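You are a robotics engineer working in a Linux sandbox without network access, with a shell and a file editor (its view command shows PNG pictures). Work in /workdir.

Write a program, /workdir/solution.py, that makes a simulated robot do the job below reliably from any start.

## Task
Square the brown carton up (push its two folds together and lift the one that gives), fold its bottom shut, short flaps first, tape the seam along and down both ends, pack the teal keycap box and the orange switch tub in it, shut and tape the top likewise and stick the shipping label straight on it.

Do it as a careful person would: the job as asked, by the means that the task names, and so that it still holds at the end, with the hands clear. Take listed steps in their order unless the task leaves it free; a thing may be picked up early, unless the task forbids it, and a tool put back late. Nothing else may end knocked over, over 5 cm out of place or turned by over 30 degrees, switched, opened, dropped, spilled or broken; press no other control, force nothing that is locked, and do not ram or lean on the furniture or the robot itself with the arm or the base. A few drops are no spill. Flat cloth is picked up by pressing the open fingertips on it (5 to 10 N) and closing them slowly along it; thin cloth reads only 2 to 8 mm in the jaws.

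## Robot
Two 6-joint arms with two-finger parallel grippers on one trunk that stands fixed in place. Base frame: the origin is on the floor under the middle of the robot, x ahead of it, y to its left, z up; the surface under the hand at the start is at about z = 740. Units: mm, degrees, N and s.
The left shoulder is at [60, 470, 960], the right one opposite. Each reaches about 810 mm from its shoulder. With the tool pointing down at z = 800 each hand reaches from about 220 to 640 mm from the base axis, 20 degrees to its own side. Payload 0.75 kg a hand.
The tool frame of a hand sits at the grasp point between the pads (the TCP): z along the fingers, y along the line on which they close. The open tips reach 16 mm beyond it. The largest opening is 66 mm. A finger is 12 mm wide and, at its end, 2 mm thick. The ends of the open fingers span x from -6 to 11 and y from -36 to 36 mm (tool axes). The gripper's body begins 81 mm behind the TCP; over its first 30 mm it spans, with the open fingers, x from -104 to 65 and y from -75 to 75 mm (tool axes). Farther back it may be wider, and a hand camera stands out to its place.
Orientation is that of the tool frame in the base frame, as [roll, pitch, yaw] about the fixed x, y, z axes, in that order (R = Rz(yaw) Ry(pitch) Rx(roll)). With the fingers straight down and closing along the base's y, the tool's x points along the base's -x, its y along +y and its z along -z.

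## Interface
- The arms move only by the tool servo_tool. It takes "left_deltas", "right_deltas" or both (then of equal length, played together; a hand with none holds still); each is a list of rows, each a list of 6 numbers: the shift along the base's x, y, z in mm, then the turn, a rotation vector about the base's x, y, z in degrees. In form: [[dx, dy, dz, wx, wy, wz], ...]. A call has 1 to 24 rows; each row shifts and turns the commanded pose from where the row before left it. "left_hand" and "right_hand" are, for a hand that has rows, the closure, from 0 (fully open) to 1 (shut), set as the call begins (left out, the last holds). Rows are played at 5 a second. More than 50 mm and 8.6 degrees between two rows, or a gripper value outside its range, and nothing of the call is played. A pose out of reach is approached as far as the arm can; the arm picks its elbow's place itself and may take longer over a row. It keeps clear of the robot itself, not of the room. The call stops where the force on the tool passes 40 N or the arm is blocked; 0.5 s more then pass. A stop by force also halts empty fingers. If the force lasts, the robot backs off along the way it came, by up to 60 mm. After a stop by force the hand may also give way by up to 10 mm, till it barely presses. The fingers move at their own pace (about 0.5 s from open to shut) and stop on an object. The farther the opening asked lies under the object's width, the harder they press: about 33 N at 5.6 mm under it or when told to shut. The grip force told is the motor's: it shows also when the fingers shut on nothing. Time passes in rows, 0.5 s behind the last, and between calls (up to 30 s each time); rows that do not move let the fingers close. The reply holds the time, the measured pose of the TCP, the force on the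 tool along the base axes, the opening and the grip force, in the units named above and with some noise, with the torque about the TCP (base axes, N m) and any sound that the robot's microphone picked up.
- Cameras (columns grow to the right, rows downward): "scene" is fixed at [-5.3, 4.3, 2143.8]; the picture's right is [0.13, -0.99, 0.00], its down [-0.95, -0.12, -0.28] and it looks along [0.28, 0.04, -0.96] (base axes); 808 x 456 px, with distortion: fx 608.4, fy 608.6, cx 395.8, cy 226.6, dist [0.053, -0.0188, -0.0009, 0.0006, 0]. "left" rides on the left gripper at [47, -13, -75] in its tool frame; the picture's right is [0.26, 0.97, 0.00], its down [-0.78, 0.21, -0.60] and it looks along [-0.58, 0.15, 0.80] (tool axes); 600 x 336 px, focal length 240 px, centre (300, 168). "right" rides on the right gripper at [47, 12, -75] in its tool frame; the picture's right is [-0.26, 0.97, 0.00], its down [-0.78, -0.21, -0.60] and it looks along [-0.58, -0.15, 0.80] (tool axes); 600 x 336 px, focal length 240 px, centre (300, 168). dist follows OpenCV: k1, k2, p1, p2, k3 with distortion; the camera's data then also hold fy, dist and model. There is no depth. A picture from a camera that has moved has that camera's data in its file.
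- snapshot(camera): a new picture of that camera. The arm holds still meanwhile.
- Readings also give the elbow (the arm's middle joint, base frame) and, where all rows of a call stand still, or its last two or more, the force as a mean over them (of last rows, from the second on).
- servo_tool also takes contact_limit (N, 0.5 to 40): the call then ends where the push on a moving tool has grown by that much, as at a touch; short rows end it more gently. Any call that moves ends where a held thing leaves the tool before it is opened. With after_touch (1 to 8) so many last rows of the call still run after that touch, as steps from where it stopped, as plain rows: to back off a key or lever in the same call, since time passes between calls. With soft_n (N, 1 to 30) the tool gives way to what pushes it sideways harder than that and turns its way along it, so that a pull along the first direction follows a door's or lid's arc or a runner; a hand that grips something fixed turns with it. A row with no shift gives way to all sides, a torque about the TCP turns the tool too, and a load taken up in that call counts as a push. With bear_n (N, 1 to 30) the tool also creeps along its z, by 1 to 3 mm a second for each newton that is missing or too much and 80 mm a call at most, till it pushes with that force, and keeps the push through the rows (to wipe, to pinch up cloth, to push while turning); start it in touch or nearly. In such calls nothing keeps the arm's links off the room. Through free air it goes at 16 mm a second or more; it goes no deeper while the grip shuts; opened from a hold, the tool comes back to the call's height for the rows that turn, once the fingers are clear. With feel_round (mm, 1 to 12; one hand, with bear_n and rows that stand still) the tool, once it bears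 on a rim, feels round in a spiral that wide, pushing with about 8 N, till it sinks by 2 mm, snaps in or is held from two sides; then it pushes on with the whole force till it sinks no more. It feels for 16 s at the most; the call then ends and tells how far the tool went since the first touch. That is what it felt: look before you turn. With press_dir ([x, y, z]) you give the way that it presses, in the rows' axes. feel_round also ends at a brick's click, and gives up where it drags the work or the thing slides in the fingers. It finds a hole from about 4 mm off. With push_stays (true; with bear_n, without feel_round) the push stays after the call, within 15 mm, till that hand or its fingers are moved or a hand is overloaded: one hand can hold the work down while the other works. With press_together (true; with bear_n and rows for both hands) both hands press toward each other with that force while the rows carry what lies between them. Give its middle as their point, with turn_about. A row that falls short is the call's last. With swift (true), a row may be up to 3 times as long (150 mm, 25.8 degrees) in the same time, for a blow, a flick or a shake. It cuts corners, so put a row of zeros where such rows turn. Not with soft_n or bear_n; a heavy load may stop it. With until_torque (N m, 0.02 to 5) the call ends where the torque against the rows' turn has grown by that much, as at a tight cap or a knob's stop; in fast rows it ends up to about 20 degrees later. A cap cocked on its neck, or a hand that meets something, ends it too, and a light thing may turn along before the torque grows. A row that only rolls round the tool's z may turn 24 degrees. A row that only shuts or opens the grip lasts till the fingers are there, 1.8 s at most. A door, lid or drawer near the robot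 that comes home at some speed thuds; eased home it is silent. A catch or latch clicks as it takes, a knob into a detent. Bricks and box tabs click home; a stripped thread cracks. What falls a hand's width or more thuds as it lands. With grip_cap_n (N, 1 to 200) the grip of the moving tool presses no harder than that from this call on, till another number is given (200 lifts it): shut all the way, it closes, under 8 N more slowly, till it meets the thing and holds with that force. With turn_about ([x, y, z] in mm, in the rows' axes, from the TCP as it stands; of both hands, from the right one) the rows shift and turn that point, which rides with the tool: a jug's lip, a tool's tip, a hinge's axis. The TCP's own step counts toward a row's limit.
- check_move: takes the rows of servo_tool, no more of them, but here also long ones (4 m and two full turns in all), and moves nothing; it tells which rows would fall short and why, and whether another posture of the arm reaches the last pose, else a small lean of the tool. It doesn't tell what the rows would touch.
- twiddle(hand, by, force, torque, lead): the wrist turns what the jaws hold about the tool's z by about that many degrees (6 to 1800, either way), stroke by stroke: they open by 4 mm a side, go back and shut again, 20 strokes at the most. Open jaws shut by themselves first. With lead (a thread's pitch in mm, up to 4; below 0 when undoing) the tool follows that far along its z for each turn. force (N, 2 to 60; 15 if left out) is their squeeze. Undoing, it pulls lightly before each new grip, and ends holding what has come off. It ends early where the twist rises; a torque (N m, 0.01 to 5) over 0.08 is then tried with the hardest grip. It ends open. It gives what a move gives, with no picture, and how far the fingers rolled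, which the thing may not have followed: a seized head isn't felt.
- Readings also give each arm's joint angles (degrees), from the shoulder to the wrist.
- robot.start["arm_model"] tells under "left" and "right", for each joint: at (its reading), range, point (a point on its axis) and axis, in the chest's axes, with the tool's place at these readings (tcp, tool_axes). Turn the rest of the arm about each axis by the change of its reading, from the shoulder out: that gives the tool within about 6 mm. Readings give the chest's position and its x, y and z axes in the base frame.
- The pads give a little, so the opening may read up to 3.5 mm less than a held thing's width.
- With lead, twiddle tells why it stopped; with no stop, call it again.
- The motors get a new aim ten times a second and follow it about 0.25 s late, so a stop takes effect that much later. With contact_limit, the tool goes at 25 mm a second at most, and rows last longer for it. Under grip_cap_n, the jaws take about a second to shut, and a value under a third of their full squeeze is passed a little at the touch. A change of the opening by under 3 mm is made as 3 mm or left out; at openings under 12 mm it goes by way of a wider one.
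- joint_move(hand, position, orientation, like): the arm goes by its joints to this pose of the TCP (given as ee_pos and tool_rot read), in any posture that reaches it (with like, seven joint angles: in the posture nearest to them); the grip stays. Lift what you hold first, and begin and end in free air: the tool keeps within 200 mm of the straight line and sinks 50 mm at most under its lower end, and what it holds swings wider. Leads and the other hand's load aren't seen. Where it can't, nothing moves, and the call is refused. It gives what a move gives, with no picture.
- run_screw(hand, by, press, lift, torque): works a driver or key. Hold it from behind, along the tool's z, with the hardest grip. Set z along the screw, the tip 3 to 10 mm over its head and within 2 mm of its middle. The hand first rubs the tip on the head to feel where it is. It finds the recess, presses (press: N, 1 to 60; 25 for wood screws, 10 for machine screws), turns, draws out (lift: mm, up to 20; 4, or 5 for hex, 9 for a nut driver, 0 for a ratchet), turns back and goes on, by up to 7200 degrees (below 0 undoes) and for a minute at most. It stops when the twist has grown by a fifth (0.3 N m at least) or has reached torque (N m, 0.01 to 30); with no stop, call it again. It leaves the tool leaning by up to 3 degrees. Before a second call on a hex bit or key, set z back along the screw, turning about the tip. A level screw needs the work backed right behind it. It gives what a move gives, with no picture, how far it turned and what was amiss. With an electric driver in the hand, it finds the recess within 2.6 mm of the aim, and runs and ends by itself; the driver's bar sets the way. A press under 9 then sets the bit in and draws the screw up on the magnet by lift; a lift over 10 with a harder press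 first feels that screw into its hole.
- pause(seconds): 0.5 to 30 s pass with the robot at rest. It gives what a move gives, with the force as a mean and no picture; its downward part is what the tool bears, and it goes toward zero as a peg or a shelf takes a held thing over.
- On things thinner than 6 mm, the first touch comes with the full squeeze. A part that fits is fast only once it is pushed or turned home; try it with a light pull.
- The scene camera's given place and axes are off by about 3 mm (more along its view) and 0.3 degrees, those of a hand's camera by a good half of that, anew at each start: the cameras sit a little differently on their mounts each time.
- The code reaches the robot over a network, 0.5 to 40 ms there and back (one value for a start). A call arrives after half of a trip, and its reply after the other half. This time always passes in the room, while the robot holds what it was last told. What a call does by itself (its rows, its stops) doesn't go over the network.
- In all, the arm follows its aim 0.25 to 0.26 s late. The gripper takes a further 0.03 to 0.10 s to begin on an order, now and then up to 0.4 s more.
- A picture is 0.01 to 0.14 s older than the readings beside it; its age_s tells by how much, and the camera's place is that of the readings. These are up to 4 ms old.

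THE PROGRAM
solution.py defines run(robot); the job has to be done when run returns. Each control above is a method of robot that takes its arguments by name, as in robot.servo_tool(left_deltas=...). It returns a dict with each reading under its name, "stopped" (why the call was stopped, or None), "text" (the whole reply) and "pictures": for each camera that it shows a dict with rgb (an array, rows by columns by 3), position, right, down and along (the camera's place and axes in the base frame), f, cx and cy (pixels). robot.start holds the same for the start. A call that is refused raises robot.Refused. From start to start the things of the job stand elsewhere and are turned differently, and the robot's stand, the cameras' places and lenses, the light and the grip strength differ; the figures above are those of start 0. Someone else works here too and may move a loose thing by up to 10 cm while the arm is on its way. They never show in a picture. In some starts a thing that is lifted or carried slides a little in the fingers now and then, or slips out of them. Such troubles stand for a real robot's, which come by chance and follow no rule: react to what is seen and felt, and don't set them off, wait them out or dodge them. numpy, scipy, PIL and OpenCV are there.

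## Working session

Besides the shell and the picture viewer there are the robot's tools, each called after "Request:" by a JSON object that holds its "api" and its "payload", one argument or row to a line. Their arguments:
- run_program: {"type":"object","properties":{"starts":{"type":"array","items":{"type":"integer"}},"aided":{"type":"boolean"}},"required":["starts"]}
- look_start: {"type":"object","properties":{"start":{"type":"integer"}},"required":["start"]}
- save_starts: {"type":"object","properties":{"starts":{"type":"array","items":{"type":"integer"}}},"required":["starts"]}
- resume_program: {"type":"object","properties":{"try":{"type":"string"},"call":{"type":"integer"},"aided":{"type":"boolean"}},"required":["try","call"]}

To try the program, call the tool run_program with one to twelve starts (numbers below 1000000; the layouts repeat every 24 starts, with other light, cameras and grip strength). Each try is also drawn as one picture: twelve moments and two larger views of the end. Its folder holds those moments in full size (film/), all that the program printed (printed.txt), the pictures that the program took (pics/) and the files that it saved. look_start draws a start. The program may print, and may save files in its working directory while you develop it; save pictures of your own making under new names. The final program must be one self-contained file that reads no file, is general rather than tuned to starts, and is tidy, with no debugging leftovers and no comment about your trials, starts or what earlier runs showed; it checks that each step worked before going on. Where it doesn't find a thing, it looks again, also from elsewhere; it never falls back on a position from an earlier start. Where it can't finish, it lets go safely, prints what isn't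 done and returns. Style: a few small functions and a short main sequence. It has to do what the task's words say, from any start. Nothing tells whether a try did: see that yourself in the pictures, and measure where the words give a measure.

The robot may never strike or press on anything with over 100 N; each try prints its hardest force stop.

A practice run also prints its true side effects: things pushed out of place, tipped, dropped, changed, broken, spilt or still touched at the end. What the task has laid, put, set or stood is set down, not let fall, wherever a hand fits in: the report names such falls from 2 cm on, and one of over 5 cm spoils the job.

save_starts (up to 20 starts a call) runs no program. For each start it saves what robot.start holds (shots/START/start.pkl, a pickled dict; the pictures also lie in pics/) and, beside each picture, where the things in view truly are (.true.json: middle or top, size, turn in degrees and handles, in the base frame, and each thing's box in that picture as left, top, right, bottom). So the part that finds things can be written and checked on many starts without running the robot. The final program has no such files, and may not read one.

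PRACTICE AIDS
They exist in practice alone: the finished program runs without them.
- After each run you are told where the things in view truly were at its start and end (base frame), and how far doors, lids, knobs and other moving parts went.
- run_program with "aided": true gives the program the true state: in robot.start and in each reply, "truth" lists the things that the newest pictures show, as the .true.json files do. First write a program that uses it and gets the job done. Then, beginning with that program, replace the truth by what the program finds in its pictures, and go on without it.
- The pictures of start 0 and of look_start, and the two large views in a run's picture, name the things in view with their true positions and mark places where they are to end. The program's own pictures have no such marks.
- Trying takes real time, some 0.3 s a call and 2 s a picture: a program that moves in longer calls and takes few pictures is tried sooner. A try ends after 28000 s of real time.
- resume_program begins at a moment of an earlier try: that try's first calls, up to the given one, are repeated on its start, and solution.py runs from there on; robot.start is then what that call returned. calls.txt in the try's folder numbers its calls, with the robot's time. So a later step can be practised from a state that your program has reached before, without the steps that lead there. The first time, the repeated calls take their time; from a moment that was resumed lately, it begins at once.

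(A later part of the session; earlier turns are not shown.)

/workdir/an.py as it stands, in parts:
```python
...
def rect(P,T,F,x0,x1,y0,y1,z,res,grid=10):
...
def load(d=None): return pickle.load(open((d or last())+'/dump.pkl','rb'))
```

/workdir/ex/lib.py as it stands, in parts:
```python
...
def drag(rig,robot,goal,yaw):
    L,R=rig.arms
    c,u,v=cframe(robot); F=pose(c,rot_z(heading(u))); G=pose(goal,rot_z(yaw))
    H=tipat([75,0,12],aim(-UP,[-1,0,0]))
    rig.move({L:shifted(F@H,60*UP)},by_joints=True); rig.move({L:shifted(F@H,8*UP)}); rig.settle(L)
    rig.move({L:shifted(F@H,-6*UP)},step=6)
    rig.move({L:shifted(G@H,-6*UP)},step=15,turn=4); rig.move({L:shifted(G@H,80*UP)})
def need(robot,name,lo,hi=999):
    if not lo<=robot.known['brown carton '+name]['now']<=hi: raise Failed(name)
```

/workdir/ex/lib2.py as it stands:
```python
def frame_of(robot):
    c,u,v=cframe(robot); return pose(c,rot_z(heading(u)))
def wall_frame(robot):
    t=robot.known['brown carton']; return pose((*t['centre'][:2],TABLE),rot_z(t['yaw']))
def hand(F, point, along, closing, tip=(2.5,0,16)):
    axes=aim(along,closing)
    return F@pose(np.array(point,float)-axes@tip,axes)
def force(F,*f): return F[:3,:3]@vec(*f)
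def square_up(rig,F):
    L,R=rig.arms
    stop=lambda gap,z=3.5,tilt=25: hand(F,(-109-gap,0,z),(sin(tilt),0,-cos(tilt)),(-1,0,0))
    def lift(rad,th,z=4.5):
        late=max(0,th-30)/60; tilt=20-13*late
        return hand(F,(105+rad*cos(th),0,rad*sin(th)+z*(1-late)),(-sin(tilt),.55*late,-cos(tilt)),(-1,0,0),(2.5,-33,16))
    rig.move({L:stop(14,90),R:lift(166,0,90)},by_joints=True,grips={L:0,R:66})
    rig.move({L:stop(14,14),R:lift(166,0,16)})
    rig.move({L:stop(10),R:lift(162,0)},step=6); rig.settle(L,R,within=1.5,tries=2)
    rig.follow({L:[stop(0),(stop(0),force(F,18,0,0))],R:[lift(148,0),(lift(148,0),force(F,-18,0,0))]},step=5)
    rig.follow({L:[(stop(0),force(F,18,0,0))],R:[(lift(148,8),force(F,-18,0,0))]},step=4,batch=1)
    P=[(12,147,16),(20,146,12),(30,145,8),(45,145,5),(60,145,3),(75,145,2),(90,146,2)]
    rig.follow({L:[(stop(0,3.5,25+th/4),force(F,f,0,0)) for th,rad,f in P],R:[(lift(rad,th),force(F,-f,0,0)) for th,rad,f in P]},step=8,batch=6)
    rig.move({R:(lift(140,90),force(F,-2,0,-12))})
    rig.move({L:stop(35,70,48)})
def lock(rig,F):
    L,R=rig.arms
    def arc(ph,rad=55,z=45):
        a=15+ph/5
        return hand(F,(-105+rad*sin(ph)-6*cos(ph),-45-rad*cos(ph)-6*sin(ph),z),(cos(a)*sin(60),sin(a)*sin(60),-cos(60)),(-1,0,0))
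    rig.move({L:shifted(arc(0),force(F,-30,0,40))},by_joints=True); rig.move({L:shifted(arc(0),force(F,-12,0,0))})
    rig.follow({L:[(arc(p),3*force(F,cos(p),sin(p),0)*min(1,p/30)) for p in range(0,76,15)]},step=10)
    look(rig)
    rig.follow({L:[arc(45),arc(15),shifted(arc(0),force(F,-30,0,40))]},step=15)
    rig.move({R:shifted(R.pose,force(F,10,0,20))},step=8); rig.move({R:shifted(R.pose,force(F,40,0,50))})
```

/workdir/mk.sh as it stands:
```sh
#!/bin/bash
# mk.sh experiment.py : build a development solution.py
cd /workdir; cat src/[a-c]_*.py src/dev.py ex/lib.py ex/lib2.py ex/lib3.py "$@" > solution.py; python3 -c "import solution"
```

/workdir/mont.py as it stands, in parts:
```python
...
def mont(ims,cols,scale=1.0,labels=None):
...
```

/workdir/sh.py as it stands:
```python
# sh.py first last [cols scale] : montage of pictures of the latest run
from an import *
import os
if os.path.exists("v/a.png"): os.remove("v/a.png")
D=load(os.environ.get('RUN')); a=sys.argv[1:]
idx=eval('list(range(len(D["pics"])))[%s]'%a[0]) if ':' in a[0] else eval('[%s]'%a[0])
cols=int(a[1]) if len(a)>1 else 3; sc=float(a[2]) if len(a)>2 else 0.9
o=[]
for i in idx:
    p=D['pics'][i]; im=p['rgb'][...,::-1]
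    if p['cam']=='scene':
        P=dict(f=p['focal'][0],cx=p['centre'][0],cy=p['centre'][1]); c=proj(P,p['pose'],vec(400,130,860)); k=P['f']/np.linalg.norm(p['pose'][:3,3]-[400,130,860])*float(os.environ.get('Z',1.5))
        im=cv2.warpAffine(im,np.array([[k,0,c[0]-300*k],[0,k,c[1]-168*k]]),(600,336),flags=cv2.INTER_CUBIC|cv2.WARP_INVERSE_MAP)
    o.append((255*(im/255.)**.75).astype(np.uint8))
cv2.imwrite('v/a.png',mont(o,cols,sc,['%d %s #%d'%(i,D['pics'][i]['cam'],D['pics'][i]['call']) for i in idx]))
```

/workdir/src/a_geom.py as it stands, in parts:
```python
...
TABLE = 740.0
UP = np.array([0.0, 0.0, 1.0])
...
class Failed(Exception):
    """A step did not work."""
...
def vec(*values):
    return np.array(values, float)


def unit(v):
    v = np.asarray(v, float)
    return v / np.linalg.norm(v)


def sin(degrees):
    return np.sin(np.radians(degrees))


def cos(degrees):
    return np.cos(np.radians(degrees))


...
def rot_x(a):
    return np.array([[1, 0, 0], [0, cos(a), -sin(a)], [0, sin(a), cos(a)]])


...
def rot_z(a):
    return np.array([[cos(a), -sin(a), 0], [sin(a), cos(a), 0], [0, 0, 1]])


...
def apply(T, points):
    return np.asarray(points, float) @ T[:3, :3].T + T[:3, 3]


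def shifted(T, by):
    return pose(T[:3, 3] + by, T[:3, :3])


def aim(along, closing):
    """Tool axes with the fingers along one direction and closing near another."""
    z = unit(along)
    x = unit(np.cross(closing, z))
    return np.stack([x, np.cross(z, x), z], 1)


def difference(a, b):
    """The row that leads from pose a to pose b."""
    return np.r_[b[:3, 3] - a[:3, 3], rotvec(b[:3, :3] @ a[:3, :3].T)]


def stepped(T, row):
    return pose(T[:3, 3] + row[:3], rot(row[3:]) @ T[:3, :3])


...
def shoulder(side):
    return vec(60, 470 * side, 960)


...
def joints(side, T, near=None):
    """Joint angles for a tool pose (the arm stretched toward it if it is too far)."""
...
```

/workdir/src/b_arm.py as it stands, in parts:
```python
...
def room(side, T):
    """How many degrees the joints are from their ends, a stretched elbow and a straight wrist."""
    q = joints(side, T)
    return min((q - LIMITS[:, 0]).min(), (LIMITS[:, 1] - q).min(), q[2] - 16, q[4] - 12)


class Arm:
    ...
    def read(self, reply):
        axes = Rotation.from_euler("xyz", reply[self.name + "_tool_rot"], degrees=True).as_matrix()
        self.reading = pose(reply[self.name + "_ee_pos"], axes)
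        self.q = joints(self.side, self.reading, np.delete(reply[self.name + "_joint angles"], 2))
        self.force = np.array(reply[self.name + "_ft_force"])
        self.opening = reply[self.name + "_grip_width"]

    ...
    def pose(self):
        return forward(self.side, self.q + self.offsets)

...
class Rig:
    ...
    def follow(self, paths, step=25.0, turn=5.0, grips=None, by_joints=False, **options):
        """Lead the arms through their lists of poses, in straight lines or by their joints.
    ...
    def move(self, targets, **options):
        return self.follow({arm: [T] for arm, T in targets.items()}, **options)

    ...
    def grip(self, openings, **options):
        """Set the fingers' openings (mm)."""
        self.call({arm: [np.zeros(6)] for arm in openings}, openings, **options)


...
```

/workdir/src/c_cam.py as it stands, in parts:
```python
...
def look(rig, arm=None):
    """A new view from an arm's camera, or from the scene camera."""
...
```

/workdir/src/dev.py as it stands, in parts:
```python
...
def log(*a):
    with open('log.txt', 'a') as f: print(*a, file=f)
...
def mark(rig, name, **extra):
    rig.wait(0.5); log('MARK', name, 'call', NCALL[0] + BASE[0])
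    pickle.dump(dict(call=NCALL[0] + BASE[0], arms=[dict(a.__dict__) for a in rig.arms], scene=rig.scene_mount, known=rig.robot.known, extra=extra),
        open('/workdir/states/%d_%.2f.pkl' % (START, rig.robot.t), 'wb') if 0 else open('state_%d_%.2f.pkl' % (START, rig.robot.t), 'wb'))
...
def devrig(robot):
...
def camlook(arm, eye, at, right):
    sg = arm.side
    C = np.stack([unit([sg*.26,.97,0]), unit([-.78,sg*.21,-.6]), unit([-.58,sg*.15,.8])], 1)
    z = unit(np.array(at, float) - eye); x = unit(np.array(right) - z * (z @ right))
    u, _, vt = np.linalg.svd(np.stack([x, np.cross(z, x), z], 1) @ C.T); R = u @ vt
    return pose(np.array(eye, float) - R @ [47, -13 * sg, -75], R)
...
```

```bash
cd /workdir && python3 - <<'E'
s=open('ex/lib2.py').read()
s=s[:s.index('def lock')]+'''def lock(rig,F):
    L,R=rig.arms
    def arc(ph,rad=52,z=45):
        a=5+ph/4.5
        return hand(F,(-105+rad*sin(ph)-7*cos(ph),-45-rad*cos(ph)-7*sin(ph),z),(cos(a)*sin(60),sin(a)*sin(60),-cos(60)),(-1,0,0))
    rig.move({L:shifted(arc(0),force(F,-30,0,40))},by_joints=True); rig.move({L:shifted(arc(0),force(F,-12,0,0))})
    rig.follow({L:[(arc(p),3*force(F,cos(p),sin(p),0)*min(1,p/30)) for p in range(0,91,15)]},step=10,batch=6)
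    look(rig)
    rig.follow({L:[arc(60),arc(30),arc(10),shifted(arc(0),force(F,-30,0,40))]},step=15)
    rig.move({R:shifted(R.pose,force(F,10,0,20))},step=8); rig.move({R:shifted(R.pose,force(F,40,0,50))})
def steer(rig,F,G):
    L,R=rig.arms
    def tip(F,arm,z):
        p=apply(F,(-30 if arm is L else 180,0,z)); r=unit((p-shoulder(arm.side))*[1,1,0])
        return hand(np.eye(4),p,r*sin(15)-UP*cos(15),np.cross(UP,r))
    rig.move({a:tip(F,a,70) for a in rig.arms},by_joints=True,grips={L:0,R:0})
    rig.move({a:tip(F,a,16) for a in rig.arms}); rig.move({a:(tip(F,a,8),-5*UP) for a in rig.arms},step=5)
    row=difference(F,G)
    rig.follow({a:[(tip(stepped(F,row*k/4),a,8),-5*UP+2*unit(tip(G,a,8)[:3,3]-tip(F,a,8)[:3,3])) for k in range(1,5)] for a in rig.arms},step=10)
    rig.move({a:tip(G,a,70) for a in rig.arms})
def clamp(B,arm,gap,spin,half=105):
    """B: frame with its x along the line between the hands (left to right)"""
    s=arm.side
    return hand(B,(-s*(half+gap),0,0),(s,0,0),rot_x(spin)@vec(0,0,s))
def roll(rig,B,spin,turn,lift,end,squeeze=8):
    L,R=rig.arms
    at=lambda C,gap,f=0:{a:(clamp(C,a,gap,spin),force(C,a.side*f,0,0)) for a in rig.arms}
    for a in rig.arms: log('q',joints(a.side,clamp(B,a,0,spin)),joints(a.side,clamp(B@pose(axes=rot_x(turn)),a,0,spin)))
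    rig.move(at(shifted(B,110*UP),45),by_joints=True,grips={L:66,R:66}); rig.move(at(B,45)); look(rig)
    rig.move(at(B,0),step=8); rig.move(at(B,0,squeeze)); look(rig)
    way=[shifted(B,lift*UP)@pose(axes=rot_x(turn*k/6)) for k in range(7)]; E=pose(end,way[-1][:3,:3])
    rig.follow({a:[at(C,0,squeeze)[a] for C in way+[shifted(E,15*UP)]] for a in rig.arms},step=15,turn=6); look(rig)
    rig.move(at(shifted(E,-2*UP),0,squeeze),step=5); rig.move(at(E,4),step=5); rig.move(at(E,50),step=12); look(rig)
'''
open('ex/lib2.py','w').write(s)
E
cat > ex/e4.py <<'E'
def main(robot):
    rig=devrig(robot); L,R=rig.arms
    drag(rig,robot,vec(410,90,TABLE),-90); F=frame_of(robot)
    steer(rig,F,pose((400,60,TABLE),rot_z(-100))); F=frame_of(robot)
    square_up(rig,F); look(rig); need(robot,'left wall',80); mark(rig,'square')
    lock(rig,wall_frame(robot)); look(rig); mark(rig,'locked')
    F=wall_frame(robot); B=F@pose((15,0,92))
    roll(rig,B,0,-90,70,apply(F,(15,0,121))); mark(rig,'stands')
E
cat > lg.sh <<'E'
#!/bin/bash
d=${RUN:-$(ls -d /workdir/runs/* | tail -1)}; cat $d/log.txt | sed -e 's/\. / /g; s/\.\]/]/g; s/  */ /g; s/\[ /[/g; s/ \]/]/g' -e 's/ [a-z]*f=-\?0\b//g' -e 's/ w6[56]\.[0-9]//g; s/ w0\.[0-9]//g; s/ [br]w=[0-9]*//g; s/ t[0-9]* n/ n/' | cut -c1-${W:-200}
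E
./mk.sh ex/e4.py
```

```text
(no output)
```

Request:
{"api": "resume_program", "payload": {
  "try": "011_start9",
  "call": 37,
  "aided": true
}}

```text
start 9: the program ran to its end; ended at 110 s after 34 calls; force stops 0; side effects: parcel is still touched; parcel right is still touched; picture: runs/027_start9/film.png
truly, at the start (base frame, mm): teal keycap box middle [364.0, -174.0, 756.0], turned 49.0 degrees; brown carton inside top [472.0, 248.0, 818.0], turned -95.0 degrees; orange switch tub middle [513.0, -202.0, 771.0], turned -179.0 degrees; shipping label middle [604.0, -105.0, 815.0], turned -90.0 degrees; brown carton right bottom flap middle [417.0, 72.0, 744.0], turned to -0.0 degrees (shut 90.0, open 0.0); brown carton back bottom flap middle [415.0, 103.0, 751.0], turned to 0.0 degrees (shut 90.0, open 0.0); brown carton front bottom flap middle [428.0, 252.0, 742.0], turned to 0.0 degrees (shut 90.0, open 0.0); brown carton left bottom flap middle [434.0, 282.0, 748.0], turned to 0.0 degrees (shut 90.0, open 0.0); brown carton back wall middle [499.0, 96.0, 751.0], turned to 178.0 degrees (shut 90.0, open 0.0); label feeder middle [637.0, -105.0, 777.0], turned -90.0 degrees; brown carton left wall middle [514.0, 275.0, 748.0], turned to 2.0 degrees (shut 90.0, open 0.0); brown carton back top flap middle [583.0, 89.0, 751.0], turned to 0.0 degrees (shut 90.0, open 0.0); brown carton front top flap middle [595.0, 238.0, 742.0], turned to 0.0 degrees (shut 90.0, open 0.0); brown carton left top flap middle [593.0, 269.0, 748.0], turned to 0.0 degrees (shut 90.0, open 0.0)
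truly, at the end (base frame, mm): brown carton middle [440.0, 134.0, 836.0], turned -89.0 degrees; teal keycap box middle [447.0, -341.0, 756.0], turned 0.0 degrees; brown carton inside top [402.0, 152.0, 911.0], turned -89.0 degrees; orange switch tub middle [500.0, -419.0, 771.0], turned -179.0 degrees; shipping label middle [604.0, -105.0, 815.0], turned -90.0 degrees; brown carton back wall middle [443.0, -9.0, 880.0], turned to 178.0 degrees (shut 90.0, open 0.0); brown carton left wall middle [440.0, 165.0, 835.0], turned to 2.0 degrees (shut 90.0, open 0.0); brown carton right bottom flap middle [363.0, -41.0, 882.0], turned to -0.0 degrees (shut 90.0, open 0.0); brown carton right top flap middle [523.0, -39.0, 879.0], turned to -0.0 degrees (shut 90.0, open 0.0); brown carton back bottom flap middle [359.0, -10.0, 881.0], turned to 0.0 degrees (shut 90.0, open 0.0); brown carton left top flap middle [520.0, 166.0, 834.0], turned to 0.0 degrees (shut 90.0, open 0.0); brown carton back top flap middle [527.0, -8.0, 878.0], turned to 0.0 degrees (shut 90.0, open 0.0); brown carton left bottom flap middle [360.0, 164.0, 837.0], turned to 0.0 degrees (shut 90.0, open 0.0); brown carton front top flap middle [524.0, 135.0, 834.0], turned to 0.1 degrees (shut 90.0, open 0.0); brown carton front bottom flap middle [357.0, 133.0, 838.0], turned to 0.1 degrees (shut 90.0, open 0.0); label feeder middle [637.0, -105.0, 777.0], turned -90.0 degrees
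truly, parts that move: brown carton right bottom flap turns from 90 (shut) to 0 (open) degrees: -0 at the start, -0 to -0 on the way, -0 at the end; brown carton back bottom flap turns from 90 (shut) to 0 (open) degrees: 0 at the start, 0 to 0 on the way, 0 at the end; brown carton front bottom flap turns from 90 (shut) to 0 (open) degrees: 0 at the start, 0 to 0.1 on the way, 0.1 at the end; brown carton left bottom flap turns from 90 (shut) to 0 (open) degrees: 0 at the start, 0 to 0 on the way, 0 at the end; brown carton back wall turns from 90 (shut) to 0 (open) degrees: 178 at the start, 178 to 178 on the way, 178 at the end; brown carton left wall turns from 90 (shut) to 0 (open) degrees: 2 at the start, 2 to 2 on the way, 2 at the end; brown carton back top flap turns from 90 (shut) to 0 (open) degrees: 0 at the start, 0 to 0 on the way, 0 at the end; brown carton front top flap turns from 90 (shut) to 0 (open) degrees: 0 at the start, 0 to 0.1 on the way, 0.1 at the end
```

```bash
cd /workdir && ./lg.sh | tail -n +7 | grep -v " n1 "; python3 sh.py : 4 .8
```

```text
#7 n8 l p[420 18 769] e[8 3 7 0 -1 1] F[-8 14 6] | C[407 93 742] y-77 t0 lw=2 
#8 n4 l p[413 15 848] e[0 0 0 0 0 0] F[0 2 -4] | C[407 93 742] y-77 t0 lw=2 
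#10 n6 l p[402 123 826] e[2 1 0 0 0 0] F[4 -6 -2] | r p[448 -84 827] e[1 1 1 0 0 -1] F[-6 -7 1] | C[407 93 742] y-77 t0 lw=2 
#11 n3 l p[402 125 772] e[2 3 0 0 0 0] F[0 -1 1] | r p[448 -83 774] e[1 1 2 0 0 0] F[1 2 2] | C[407 93 742] y-77 t0 lw=2 
#12 n2 l p[402 125 768] e[2 3 4 0 -1 0] F[-4 2 11] | r p[448 -84 769] e[1 1 5 1 0 -1] F[-1 0 9] | C[407 93 742] y-77 t0 lw=2 
#13 n12 l p[407 92 768] e[3 2 4 0 -1 0] F[-3 8 6] | r p[376 -118 769] e[8 0 5 1 -1 -1] F[7 4 4] | C[399 59 742] y-96 t0 lw=2 
#14 n3 l p[402 90 826] e[-2 -1 0 0 0 0] F[-2 1 -4] | r p[367 -118 828] e[-1 1 2 0 0 -1] F[-1 -1 -5] | C[396 59 742] y-97 t0 lw=2 
#15 n12 l p[416 189 845] e[1 2 0 0 0 0] F[6 -4 -2] | r p[371 -184 857] e[2 0 0 0 0 0] F[5 4 -4] | C[396 59 742] y-97 t0 lw=2 
#16 n3 l p[416 191 771] e[1 3 2 1 0 1] F[1 -1 3] | r p[373 -186 784] e[4 -1 2 0 0 0] F[0 2 3] | C[396 59 742] y-97 t0 lw=2 
#17 n3 l p[413 187 758] e[-1 4 0 1 0 1] F[-5 3 3] | r p[374 -181 773] e[4 -1 2 0 0 0] F[-4 -4 3] | C[396 59 742] y-97 t0 lw=2 
#20 n9 l p[414 170 756] e[1 -3 -2 0 -1 -1] F[-3 20 3] | r p[367 -166 770] e[-4 1 -1 0 0 1] F[-5 -19 5] | C[397 62 742] y-98 t0 lw=2 
#27 n6 l p[412 174 755] e[-2 -5 1 17 -3 -1] F[3 10 4] | r p[370 -159 823] e[-10 -146 -81 17 28 3] F[-3 -15 -4] | C[396 66 757] y-97 t8 lw=2 
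#28 n6 l p[417 182 755] e[3 3 1 13 -2 0] F[-1 9 7] | r p[379 -144 855] e[-1 -131 -50 13 23 2] F[-2 -15 -3] | C[403 75 767] y-96 t14 lw=2 
#29 n6 l p[423 192 754] e[9 13 0 9 -1 2] F[1 11 7] | r p[391 -123 883] e[11 -110 -21 7 14 0] F[-6 -25 7] | C[411 86 776] y-95 t19 lw=2 
#30 n6 l p[429 203 754] e[15 24 -1 5 -1 3] F[0 16 9] | r p[419 -105 901] e[38 -92 -3 0 6 -4] F[-6 -36 9] | C[423 98 783] y-91 t23 lw=2 
#31 n5 l p[429 205 754] e[16 26 -1 3 0 3] F[-3 1 4] | r p[428 -105 895] e[48 -92 -9 -2 5 -6] F[6 6 -2] | STOP stopped in row 3 (right hand): the arm was blocked; the commanded pose is now the measured
#32 n5 r p[438 -75 914] e[57 -61 16 -2 -1 -7] F[3 2 1] | STOP stopped in row 5 (right hand): the arm was blocked; the commanded pose is now the measured C[439 124 787] y-90 t25 lw=2 
#33 n3 l p[441 245 823] e[23 31 2 1 -2 4] F[7 3 -8] | C[440 134 836] y-89 t14 lw=2 
#34 snap 0 scene C[440 134 836] y-89 t14 lw=2 
FAILED left wall
```

View /workdir/v/a.png

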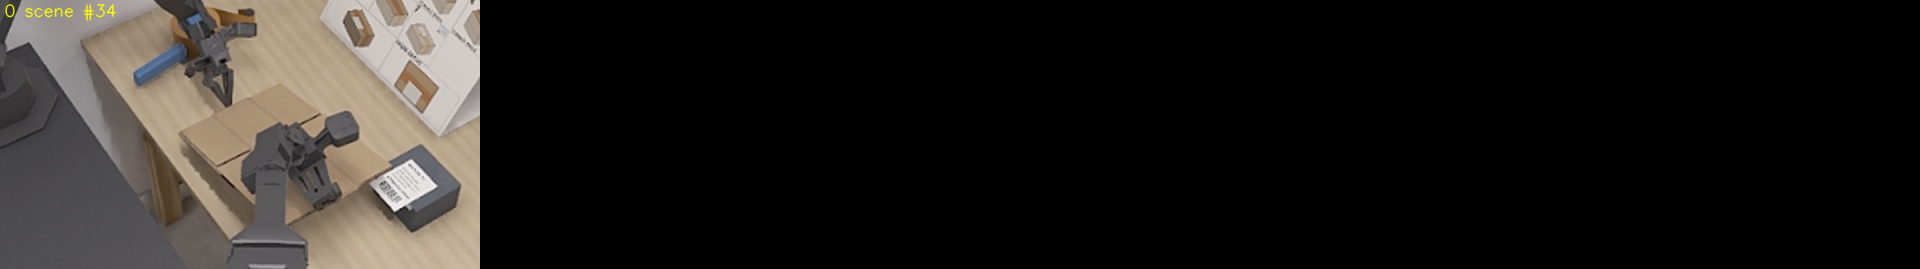

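```bash
cd /workdir && python3 - <<'E'
s=open('ex/lib2.py').read()
a=s.index('def square_up'); b=s.index('def lock')
s=s[:a]+'''TIP=vec(2.5,0,16); PAD=vec(2.5,-33,16)
def stop_pose(F,gap,z,tilt=25): return hand(F,(-107-gap,0,z),(sin(tilt),0,-cos(tilt)),(-1,0,0))
def lift_pose(F,rad,th,z):
    late=max(0,th-30)/60; tilt=20-13*late
    return hand(F,(105+rad*cos(th),0,rad*sin(th)+z*(1-late)),(-sin(tilt),.55*late,-cos(tilt)),(-1,0,0),PAD)
def tips(rig): return np.array([apply(rig.left.pose,TIP),apply(rig.right.pose,PAD)])
def square_up(rig,F,want=vec(3.0,8),push=21,finish=True):
    L,R=rig.arms
    both=lambda gap,z,f=0,down=0,th=0,rad=149,tilt=25:{L:(stop_pose(F,gap,z[0],tilt),force(F,f,0,-down)),R:(lift_pose(F,rad+gap,th,z[1]),force(F,-f,0,-down))}
    rig.move(both(16,(90,90)),by_joints=True,grips={L:0,R:66}); rig.move(both(16,(10,10)))
    rig.move(both(16,(-3,-3),0,2),step=5); floor=tips(rig)[:,2]; z=floor-TABLE+want; log('floor',floor)
    for attempt in range(5):
        rig.move(both(12,z+10)); rig.move(both(6,z),step=5); rig.move(both(0,z,3),step=4)
        rig.move(both(0,z,push)); miss=floor+want-tips(rig)[:,2]; span=np.linalg.norm(np.diff(tips(rig),axis=0)); log('miss',miss,'span',round(span,1))
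        if np.abs(miss).max()<1.8:
            rig.move(both(0,z,push,th=9),step=5,batch=1)
            for th,f in ((16,push*.8),(28,push*.5)): rig.move(both(0,z,f,th=th,rad=147,tilt=25+th/4),step=10,batch=1)
            gain=span-np.linalg.norm(np.diff(tips(rig),axis=0)); log('gain',round(gain,1),rig.robot.known['brown carton left wall']['now'])
            if 5<gain<25: break
            rig.move(both(0,z,5),step=10)
        else: z=z+miss
        rig.move(both(0,z)); rig.move(both(12,z+2),step=6)
    else: raise Failed('square')
    way=[both(0,z,f,th=th,rad=rad,tilt=25+th/4) for th,rad,f in [(45,145,5),(60,145,3),(75,145,2),(90,146,2)]]
    rig.follow({a:[w[a] for w in way] for a in rig.arms},step=8)
    rig.move({R:(lift_pose(F,140,90,0),force(F,-2,0,-12))})
    rig.move({L:stop_pose(F,35,70,48)})
'''+s[b:]
open('ex/lib2.py','w').write(s)
E
sed -i "s/F=frame_of(robot)\$/F=frame_of(robot)/; s/^    square_up/    mark(rig,'placed'); square_up/" ex/e4.py; ./mk.sh ex/e4.py
```

```text
(no output)
```

Request:
{"api": "resume_program", "payload": {
  "try": "011_start9",
  "call": 37,
  "aided": true
}}

```text
start 9: the program ran to its end; ended at 140 s after 56 calls; force stops 0; side effects: parcel right is still touched; parcel left is still touched; picture: runs/028_start9/film.png
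truly, at the start (base frame, mm): teal keycap box middle [364.0, -174.0, 756.0], turned 49.0 degrees; brown carton inside top [472.0, 248.0, 818.0], turned -95.0 degrees; orange switch tub middle [513.0, -202.0, 771.0], turned -179.0 degrees; shipping label middle [604.0, -105.0, 815.0], turned -90.0 degrees; brown carton right bottom flap middle [417.0, 72.0, 744.0], turned to -0.0 degrees (shut 90.0, open 0.0); brown carton back bottom flap middle [415.0, 103.0, 751.0], turned to 0.0 degrees (shut 90.0, open 0.0); brown carton front bottom flap middle [428.0, 252.0, 742.0], turned to 0.0 degrees (shut 90.0, open 0.0); brown carton left bottom flap middle [434.0, 282.0, 748.0], turned to 0.0 degrees (shut 90.0, open 0.0); brown carton back wall middle [499.0, 96.0, 751.0], turned to 178.0 degrees (shut 90.0, open 0.0); label feeder middle [637.0, -105.0, 777.0], turned -90.0 degrees; brown carton left wall middle [514.0, 275.0, 748.0], turned to 2.0 degrees (shut 90.0, open 0.0); brown carton back top flap middle [583.0, 89.0, 751.0], turned to 0.0 degrees (shut 90.0, open 0.0); brown carton front top flap middle [595.0, 238.0, 742.0], turned to 0.0 degrees (shut 90.0, open 0.0); brown carton left top flap middle [593.0, 269.0, 748.0], turned to 0.0 degrees (shut 90.0, open 0.0)
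truly, at the end (base frame, mm): brown carton middle [421.0, 68.0, 742.0], turned -104.0 degrees; teal keycap box middle [447.0, -341.0, 756.0], turned 0.0 degrees; orange switch tub middle [500.0, -419.0, 771.0], turned -179.0 degrees; shipping label middle [604.0, -105.0, 815.0], turned -90.0 degrees; brown carton left wall middle [447.0, 170.0, 819.0], turned to 88.9 degrees (shut 90.0, open 0.0); brown carton right wall middle [394.0, -37.0, 819.0], turned to 88.9 degrees (shut 90.0, open 0.0); brown carton left bottom flap middle [369.0, 172.0, 819.0], turned to 26.6 degrees (shut 90.0, open 0.0); brown carton right bottom flap middle [317.0, -18.0, 818.0], turned to -0.0 degrees (shut 90.0, open 0.0); brown carton right top flap middle [472.0, -57.0, 818.0], turned to -0.0 degrees (shut 90.0, open 0.0); brown carton left top flap middle [525.0, 150.0, 819.0], turned to 0.0 degrees (shut 90.0, open 0.0); brown carton back wall middle [420.0, 65.0, 896.0], turned to 91.1 degrees (shut 90.0, open 0.0); brown carton back bottom flap middle [339.0, 86.0, 896.0], turned to 0.0 degrees (shut 90.0, open 0.0); brown carton back top flap middle [502.0, 44.0, 896.0], turned to 0.0 degrees (shut 90.0, open 0.0); brown carton front bottom flap middle [340.0, 88.0, 742.0], turned to -0.0 degrees (shut 90.0, open 0.0); brown carton front top flap middle [502.0, 47.0, 742.0], turned to 0.3 degrees (shut 90.0, open 0.0); label feeder middle [637.0, -105.0, 777.0], turned -90.0 degrees
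truly, parts that move: brown carton right bottom flap turns from 90 (shut) to 0 (open) degrees: -0 at the start, -0 to -0 on the way, -0 at the end; brown carton back bottom flap turns from 90 (shut) to 0 (open) degrees: 0 at the start, 0 to 0 on the way, 0 at the end; brown carton front bottom flap turns from 90 (shut) to 0 (open) degrees: 0 at the start, -4.3 to 0.1 on the way, -0 at the end; brown carton left bottom flap turns from 90 (shut) to 0 (open) degrees: 0 at the start, 0 to 57.9 on the way, 26.6 at the end; brown carton back wall turns from 90 (shut) to 0 (open) degrees: 178 at the start, 89.3 to 178 on the way, 91.1 at the end; brown carton left wall turns from 90 (shut) to 0 (open) degrees: 2 at the start, 2 to 90.7 on the way, 88.9 at the end; brown carton back top flap turns from 90 (shut) to 0 (open) degrees: 0 at the start, 0 to 0 on the way, 0 at the end; brown carton front top flap turns from 90 (shut) to 0 (open) degrees: 0 at the start, 0 to 0.3 on the way, 0.3 at the end
```

```bash
cd /workdir && ./lg.sh | tail -n +14 | grep -v " n1 "; python3 sh.py : 4 .8
```

```text
#15 n0 C[397 60 742] y-98 t0 lw=2 
MARK placed call 52
#16 n12 l p[418 189 844] e[0 2 -1 0 -1 0] F[7 -4 -3] | r p[368 -182 857] e[2 1 1 0 0 0] F[6 5 -2] | C[397 60 742] y-98 t0 lw=2 
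#17 n4 l p[417 191 765] e[-1 3 1 1 0 0] F[-1 0 2] | r p[369 -183 777] e[3 0 1 0 0 0] F[0 2 4] | C[397 60 742] y-98 t0 lw=2 
#18 n3 l p[417 192 756] e[-1 4 5 1 0 0] F[-10 7 16] | r p[369 -183 766] e[3 0 3 0 0 0] F[0 -1 9] | C[397 60 742] y-98 t0 lw=2 
floor [741.6 739.6]
#20 n3 l p[417 180 759] e[0 2 0 0 0 1] F[-6 4 3] | r p[371 -174 775] e[3 -1 1 0 0 -1] F[-4 -3 3] | C[397 60 742] y-98 t0 lw=2 
#21 n2 l p[414 170 759] e[-2 -1 0 1 0 0] F[-6 7 3] | r p[370 -166 775] e[2 1 1 0 0 0] F[-6 -7 4] | C[398 62 742] y-98 t0 lw=2 
#22 n6 l p[416 169 759] e[0 -2 0 1 -1 0] F[1 21 4] | r p[369 -165 775] e[1 2 1 0 0 0] F[-6 -23 8] | C[399 62 742] y-98 t0 lw=2 
miss [0.6 -1] span 357.1
gain 11.4 30.9
#34 n21 l p[415 179 753] e[-2 3 -2 1 0 0] F[0 1 1] | r p[384 -13 914] e[4 0 10 1 -1 0] F[-4 -10 5] | C[399 65 742] y-97 t0 lw=88 
#35 n4 r p[384 -9 914] e[4 4 16 1 -1 0] F[0 2 16] | C[399 65 742] y-97 t0 lw=90 
#36 n3 l p[421 214 819] e[-1 2 -1 1 0 0] F[7 -3 -5] | C[399 65 742] y-97 t0 lw=89 
#37 snap 0 scene C[399 65 742] y-97 t0 lw=89 
#38 n0 C[399 65 742] y-97 t0 lw=89 
MARK square call 75
#39 n5 l p[321 233 831] e[-2 2 -2 1 0 0] F[4 -2 -4] | C[399 65 742] y-97 t0 lw=89 
#40 n2 l p[316 216 792] e[-5 3 -2 1 0 0] F[-4 2 3] | C[399 65 742] y-97 t0 lw=89 
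#41 n6 l p[317 180 790] e[-34 43 -4 -2 18 -2] F[4 4 -5] | C[399 65 742] y-97 t0 lbf=16 lw=89 
#42 n6 l p[339 148 792] e[-13 11 -3 0 4 0] F[-5 8 4] | C[408 61 742] y-101 t0 lbf=52 lw=90 
#43 n2 l p[353 144 791] e[1 7 -3 1 1 1] F[-6 7 4] | C[415 59 742] y-105 t0 lbf=57 lw=90 
#44 snap 1 scene C[415 59 742] y-105 t0 lbf=57 lw=90 
#45 n10 l p[321 233 829] e[-2 1 -4 1 0 0] F[4 -2 -6] | C[415 59 742] y-105 t0 lbf=26 lw=90 
#46 n5 r p[384 -21 934] e[1 -2 0 0 0 0] F[4 10 0] | C[420 78 744] y-105 t1 lbf=26 lw=76 fbf=-4 
#47 n3 r p[380 -62 984] e[1 -1 1 0 0 0] F[4 10 0] | C[420 78 744] y-105 t1 lbf=26 lw=76 fbf=-4 
#48 snap 2 scene C[420 78 744] y-105 t1 lbf=26 lw=76 fbf=-4 
#49 n0 C[420 78 744] y-105 t1 lbf=26 lw=76 fbf=-4 
MARK locked call 86
q [12.4 55.4 90.9 87.8 91.4 123.7] [12.4 55.2 90.4 87.9 91.5 -145.7]
q [39.6 47.6 115 143.4 75.9 100.3] [39.3 47.2 114.8 143 75.5 -169.3]
#51 n19 l p[456 225 940] e[-1 1 -2 0 0 0] F[-7 1 2] | r p[374 -97 946] e[3 -1 4 1 -1 0] F[2 1 2] | C[420 78 744] y-105 t1 lw=76 lbf=26 fbf=-4 
#52 n5 l p[456 226 829] e[0 2 -3 1 0 0] F[-7 1 5] | r p[376 -96 837] e[5 0 5 1 -1 0] F[-3 -2 5] | C[420 78 744] y-105 t1 lw=76 lbf=26 fbf=-4 
#53 snap 3 scene C[420 78 744] y-105 t1 lw=76 lbf=26 fbf=-4 
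#54 n6 l p[447 188 825] e[2 7 -7 1 1 1] F[8 2 -8] | r p[390 -57 837] e[8 -4 5 1 -1 -1] F[-4 -6 5] | C[422 72 742] y-104 t0 lw=86 lbf=26 
#55 n2 l p[446 186 825] e[1 5 -7 1 0 1] F[9 10 -7] | r p[390 -56 837] e[8 -3 5 1 -1 -1] F[-6 -12 9] | C[421 68 742] y-104 t0 lw=88 lbf=26 
#56 snap 4 scene C[421 68 742] y-104 t0 lw=88 lbf=26 
FAILED the left arm does not reach [446 181 904]
```

View /workdir/v/a.png

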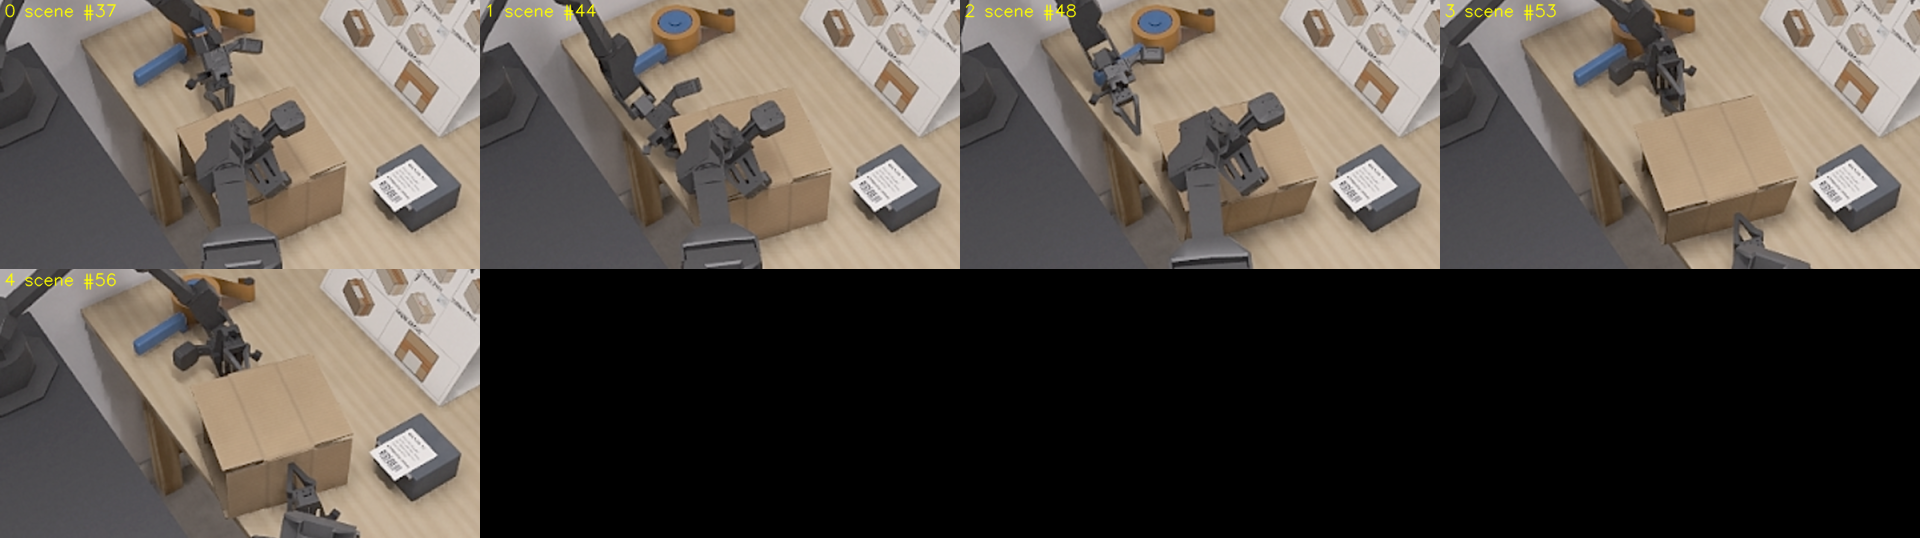

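```bash
cd /workdir && cat > ex/h1.py <<'E'
def main(robot):
    rig=devrig(robot); L,R=rig.arms
    E=camlook(R,vec(370,-150,960),vec(370,130,960),vec(1,0,0))
    E=max((camlook(R,vec(370,-160,1000),vec(370,130,1000),vec(s,0,0)) for s in (1,-1)),key=lambda T:room(-1,T)); log(joints(-1,E))
    rig.move({R:E},by_joints=True)
    for cl in ((1,0,0),(0,1,0)):
        rig.move({L:pose((370,130,930),aim(-UP,cl))},by_joints=True)
        for w in (66,0):
            rig.grip({L:w}); look(rig,R)
E
./mk.sh ex/h1.py; cat > t_h.py <<'E'
from an import *
D=load(); o=[]
for i,p in enumerate(D['pics']):
    P=dict(f=p['focal'][0],cx=p['centre'][0],cy=p['centre'][1],rgb=p['rgb']); T=p['tools']['left']
    M=np.array([[0,0,1],[1,0,0],[0,-1,0]]) if i<2 else np.array([[1,0,0],[0,0,1],[0,-1,0]])
    o.append(rect(P,p['pose'],T@pose((0,0,0),M),-130,130,-30,210,0,.55,20))
cv2.imwrite('v/a.png',mont(o,4,1,['y open','y shut','x open','x shut']))
E
```

```text
(no output)
```

Request:
{"api": "resume_program", "payload": {
  "try": "028_start9",
  "call": 52,
  "aided": true
}}

```text
start 9: the program ran to its end; ended at 101 s after 11 calls; force stops 0; side effects: none; picture: runs/029_start9/film.png
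truly, at the start (base frame, mm): teal keycap box middle [364.0, -174.0, 756.0], turned 49.0 degrees; brown carton inside top [472.0, 248.0, 818.0], turned -95.0 degrees; orange switch tub middle [513.0, -202.0, 771.0], turned -179.0 degrees; shipping label middle [604.0, -105.0, 815.0], turned -90.0 degrees; brown carton right bottom flap middle [417.0, 72.0, 744.0], turned to -0.0 degrees (shut 90.0, open 0.0); brown carton back bottom flap middle [415.0, 103.0, 751.0], turned to 0.0 degrees (shut 90.0, open 0.0); brown carton front bottom flap middle [428.0, 252.0, 742.0], turned to 0.0 degrees (shut 90.0, open 0.0); brown carton left bottom flap middle [434.0, 282.0, 748.0], turned to 0.0 degrees (shut 90.0, open 0.0); brown carton back wall middle [499.0, 96.0, 751.0], turned to 178.0 degrees (shut 90.0, open 0.0); label feeder middle [637.0, -105.0, 777.0], turned -90.0 degrees; brown carton left wall middle [514.0, 275.0, 748.0], turned to 2.0 degrees (shut 90.0, open 0.0); brown carton back top flap middle [583.0, 89.0, 751.0], turned to 0.0 degrees (shut 90.0, open 0.0); brown carton front top flap middle [595.0, 238.0, 742.0], turned to 0.0 degrees (shut 90.0, open 0.0); brown carton left top flap middle [593.0, 269.0, 748.0], turned to 0.0 degrees (shut 90.0, open 0.0)
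truly, at the end (base frame, mm): brown carton middle [397.0, 60.0, 742.0], turned -98.0 degrees; teal keycap box middle [447.0, -341.0, 756.0], turned 0.0 degrees; brown carton inside top [358.0, 65.0, 818.0], turned -98.0 degrees; orange switch tub middle [500.0, -419.0, 771.0], turned -179.0 degrees; shipping label middle [604.0, -105.0, 815.0], turned -90.0 degrees; brown carton left wall middle [401.0, 89.0, 748.0], turned to 2.0 degrees (shut 90.0, open 0.0); brown carton left bottom flap middle [322.0, 100.0, 748.0], turned to 0.0 degrees (shut 90.0, open 0.0); brown carton front bottom flap middle [314.0, 71.0, 742.0], turned to 0.1 degrees (shut 90.0, open 0.0); brown carton left top flap middle [481.0, 79.0, 748.0], turned to 0.0 degrees (shut 90.0, open 0.0); brown carton front top flap middle [481.0, 48.0, 742.0], turned to 0.1 degrees (shut 90.0, open 0.0); brown carton back wall middle [378.0, -89.0, 751.0], turned to 178.0 degrees (shut 90.0, open 0.0); brown carton back bottom flap middle [294.0, -78.0, 751.0], turned to 0.0 degrees (shut 90.0, open 0.0); brown carton back top flap middle [461.0, -100.0, 751.0], turned to 0.0 degrees (shut 90.0, open 0.0); label feeder middle [637.0, -105.0, 777.0], turned -90.0 degrees; blue tape gun middle [480.0, 489.0, 769.0], turned 10.0 degrees
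truly, parts that move: brown carton right bottom flap turns from 90 (shut) to 0 (open) degrees: -0 at the start, -0 to -0 on the way, -0 at the end; brown carton back bottom flap turns from 90 (shut) to 0 (open) degrees: 0 at the start, 0 to 0 on the way, 0 at the end; brown carton front bottom flap turns from 90 (shut) to 0 (open) degrees: 0 at the start, 0 to 0.1 on the way, 0.1 at the end; brown carton left bottom flap turns from 90 (shut) to 0 (open) degrees: 0 at the start, 0 to 0 on the way, 0 at the end; brown carton back wall turns from 90 (shut) to 0 (open) degrees: 178 at the start, 178 to 178 on the way, 178 at the end; brown carton left wall turns from 90 (shut) to 0 (open) degrees: 2 at the start, 2 to 2 on the way, 2 at the end; brown carton back top flap turns from 90 (shut) to 0 (open) degrees: 0 at the start, 0 to 0 on the way, 0 at the end; brown carton front top flap turns from 90 (shut) to 0 (open) degrees: 0 at the start, 0 to 0.1 on the way, 0.1 at the end
```

```bash
cd /workdir && python3 t_h.py; ./lg.sh | tail -3
```

```text
#9 snap 2 right C[397 60 742] y-98 t0 lw=2 
#10 n1 l p[369 129 934] e[-1 -1 4 0 -1 0] F[-1 1 -3] | C[397 60 742] y-98 t0 lw=2 
#11 snap 3 right C[397 60 742] y-98 t0 lw=2 
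```

View /workdir/v/a.png

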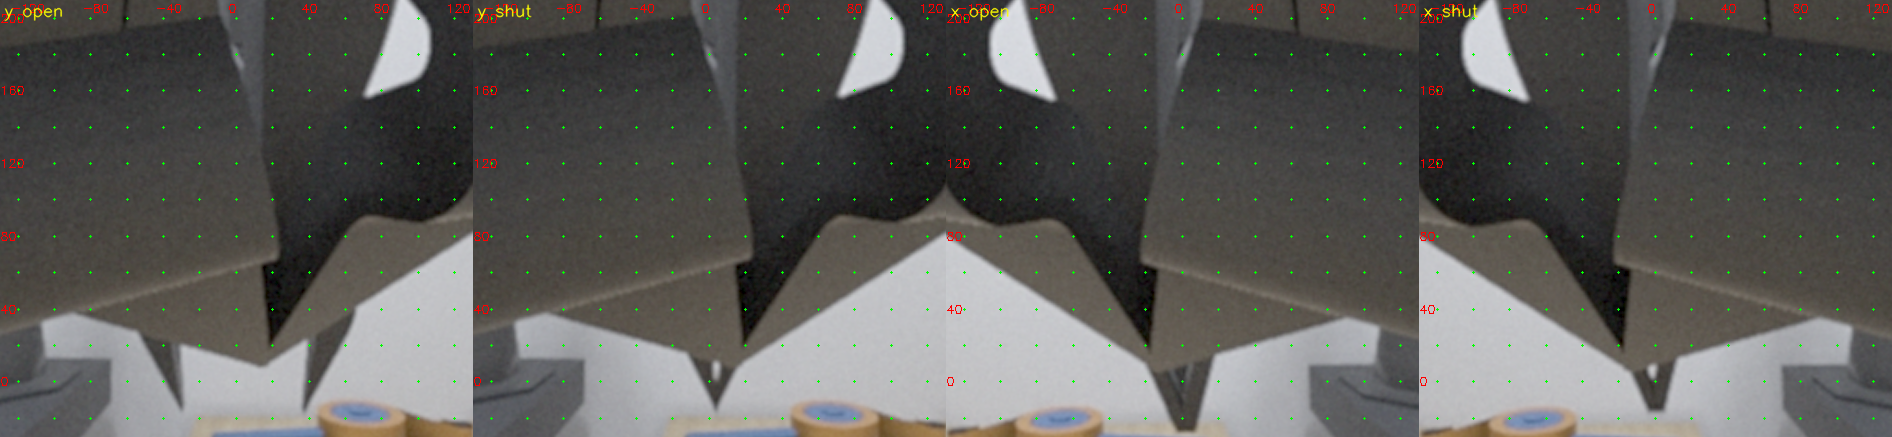

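```bash
cd /workdir && cat > ex/h1.py <<'E'
def main(robot):
    rig=devrig(robot); L,R=rig.arms
    E=max((camlook(R,vec(370,-170,1030),vec(370,130,1030+k),vec(s,0,0)) for s,k in ((1,-110),(-1,110))),key=lambda T:room(-1,T)); log(joints(-1,E))
    rig.move({R:E},by_joints=True,grips={R:66})
    for cl in ((1,0,0),(0,1,0)):
        rig.move({L:pose((370,130,930),aim(-UP,cl))},by_joints=True)
        for w in (66,0):
            rig.grip({L:w}); look(rig,R)
E
./mk.sh ex/h1.py
```

```text
(no output)
```

Request:
{"api": "resume_program", "payload": {
  "try": "028_start9",
  "call": 52
}}

```text
start 9: the program ran to its end; ended at 102 s after 11 calls; force stops 0; side effects: none; picture: runs/030_start9/film.png
truly, at the start (base frame, mm): teal keycap box middle [364.0, -174.0, 756.0], turned 49.0 degrees; brown carton inside top [472.0, 248.0, 818.0], turned -95.0 degrees; orange switch tub middle [513.0, -202.0, 771.0], turned -179.0 degrees; shipping label middle [604.0, -105.0, 815.0], turned -90.0 degrees; brown carton right bottom flap middle [417.0, 72.0, 744.0], turned to -0.0 degrees (shut 90.0, open 0.0); brown carton back bottom flap middle [415.0, 103.0, 751.0], turned to 0.0 degrees (shut 90.0, open 0.0); brown carton front bottom flap middle [428.0, 252.0, 742.0], turned to 0.0 degrees (shut 90.0, open 0.0); brown carton left bottom flap middle [434.0, 282.0, 748.0], turned to 0.0 degrees (shut 90.0, open 0.0); brown carton back wall middle [499.0, 96.0, 751.0], turned to 178.0 degrees (shut 90.0, open 0.0); label feeder middle [637.0, -105.0, 777.0], turned -90.0 degrees; brown carton left wall middle [514.0, 275.0, 748.0], turned to 2.0 degrees (shut 90.0, open 0.0); brown carton back top flap middle [583.0, 89.0, 751.0], turned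 to 0.0 degrees (shut 90.0, open 0.0); brown carton front top flap middle [595.0, 238.0, 742.0], turned to 0.0 degrees (shut 90.0, open 0.0); brown carton left top flap middle [593.0, 269.0, 748.0], turned to 0.0 degrees (shut 90.0, open 0.0)
truly, at the end (base frame, mm): teal keycap box middle [447.0, -341.0, 756.0], turned 0.0 degrees; brown carton inside top [358.0, 65.0, 818.0], turned -98.0 degrees; orange switch tub middle [500.0, -419.0, 771.0], turned -179.0 degrees; shipping label middle [604.0, -105.0, 815.0], turned -90.0 degrees; brown carton left wall middle [401.0, 89.0, 748.0], turned to 2.0 degrees (shut 90.0, open 0.0); brown carton left bottom flap middle [322.0, 100.0, 748.0], turned to 0.0 degrees (shut 90.0, open 0.0); brown carton front bottom flap middle [314.0, 71.0, 742.0], turned to 0.1 degrees (shut 90.0, open 0.0); brown carton left top flap middle [481.0, 79.0, 748.0], turned to 0.0 degrees (shut 90.0, open 0.0); brown carton back wall middle [378.0, -89.0, 751.0], turned to 178.0 degrees (shut 90.0, open 0.0); brown carton back bottom flap middle [294.0, -78.0, 751.0], turned to 0.0 degrees (shut 90.0, open 0.0); brown carton back top flap middle [461.0, -100.0, 751.0], turned to 0.0 degrees (shut 90.0, open 0.0); label feeder middle [637.0, -105.0, 777.0], turned -90.0 degrees; blue tape gun middle [480.0, 489.0, 769.0], turned 10.0 degrees
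truly, parts that move: brown carton right bottom flap turns from 90 (shut) to 0 (open) degrees: -0 at the start, -0 to -0 on the way, -0 at the end; brown carton back bottom flap turns from 90 (shut) to 0 (open) degrees: 0 at the start, 0 to 0 on the way, 0 at the end; brown carton front bottom flap turns from 90 (shut) to 0 (open) degrees: 0 at the start, 0 to 0.1 on the way, 0.1 at the end; brown carton left bottom flap turns from 90 (shut) to 0 (open) degrees: 0 at the start, 0 to 0 on the way, 0 at the end; brown carton back wall turns from 90 (shut) to 0 (open) degrees: 178 at the start, 178 to 178 on the way, 178 at the end; brown carton left wall turns from 90 (shut) to 0 (open) degrees: 2 at the start, 2 to 2 on the way, 2 at the end; brown carton back top flap turns from 90 (shut) to 0 (open) degrees: 0 at the start, 0 to 0 on the way, 0 at the end; brown carton front top flap turns from 90 (shut) to 0 (open) degrees: 0 at the start, 0 to 0.1 on the way, 0.1 at the end
```

```bash
cd /workdir && python3 t_h.py; ./lg.sh | tail -3
```

```text
#9 snap 2 right 
#10 n1 l p[369 130 934] e[-1 0 4 0 -1 0] F[-1 1 -3] | 
#11 snap 3 right 
```

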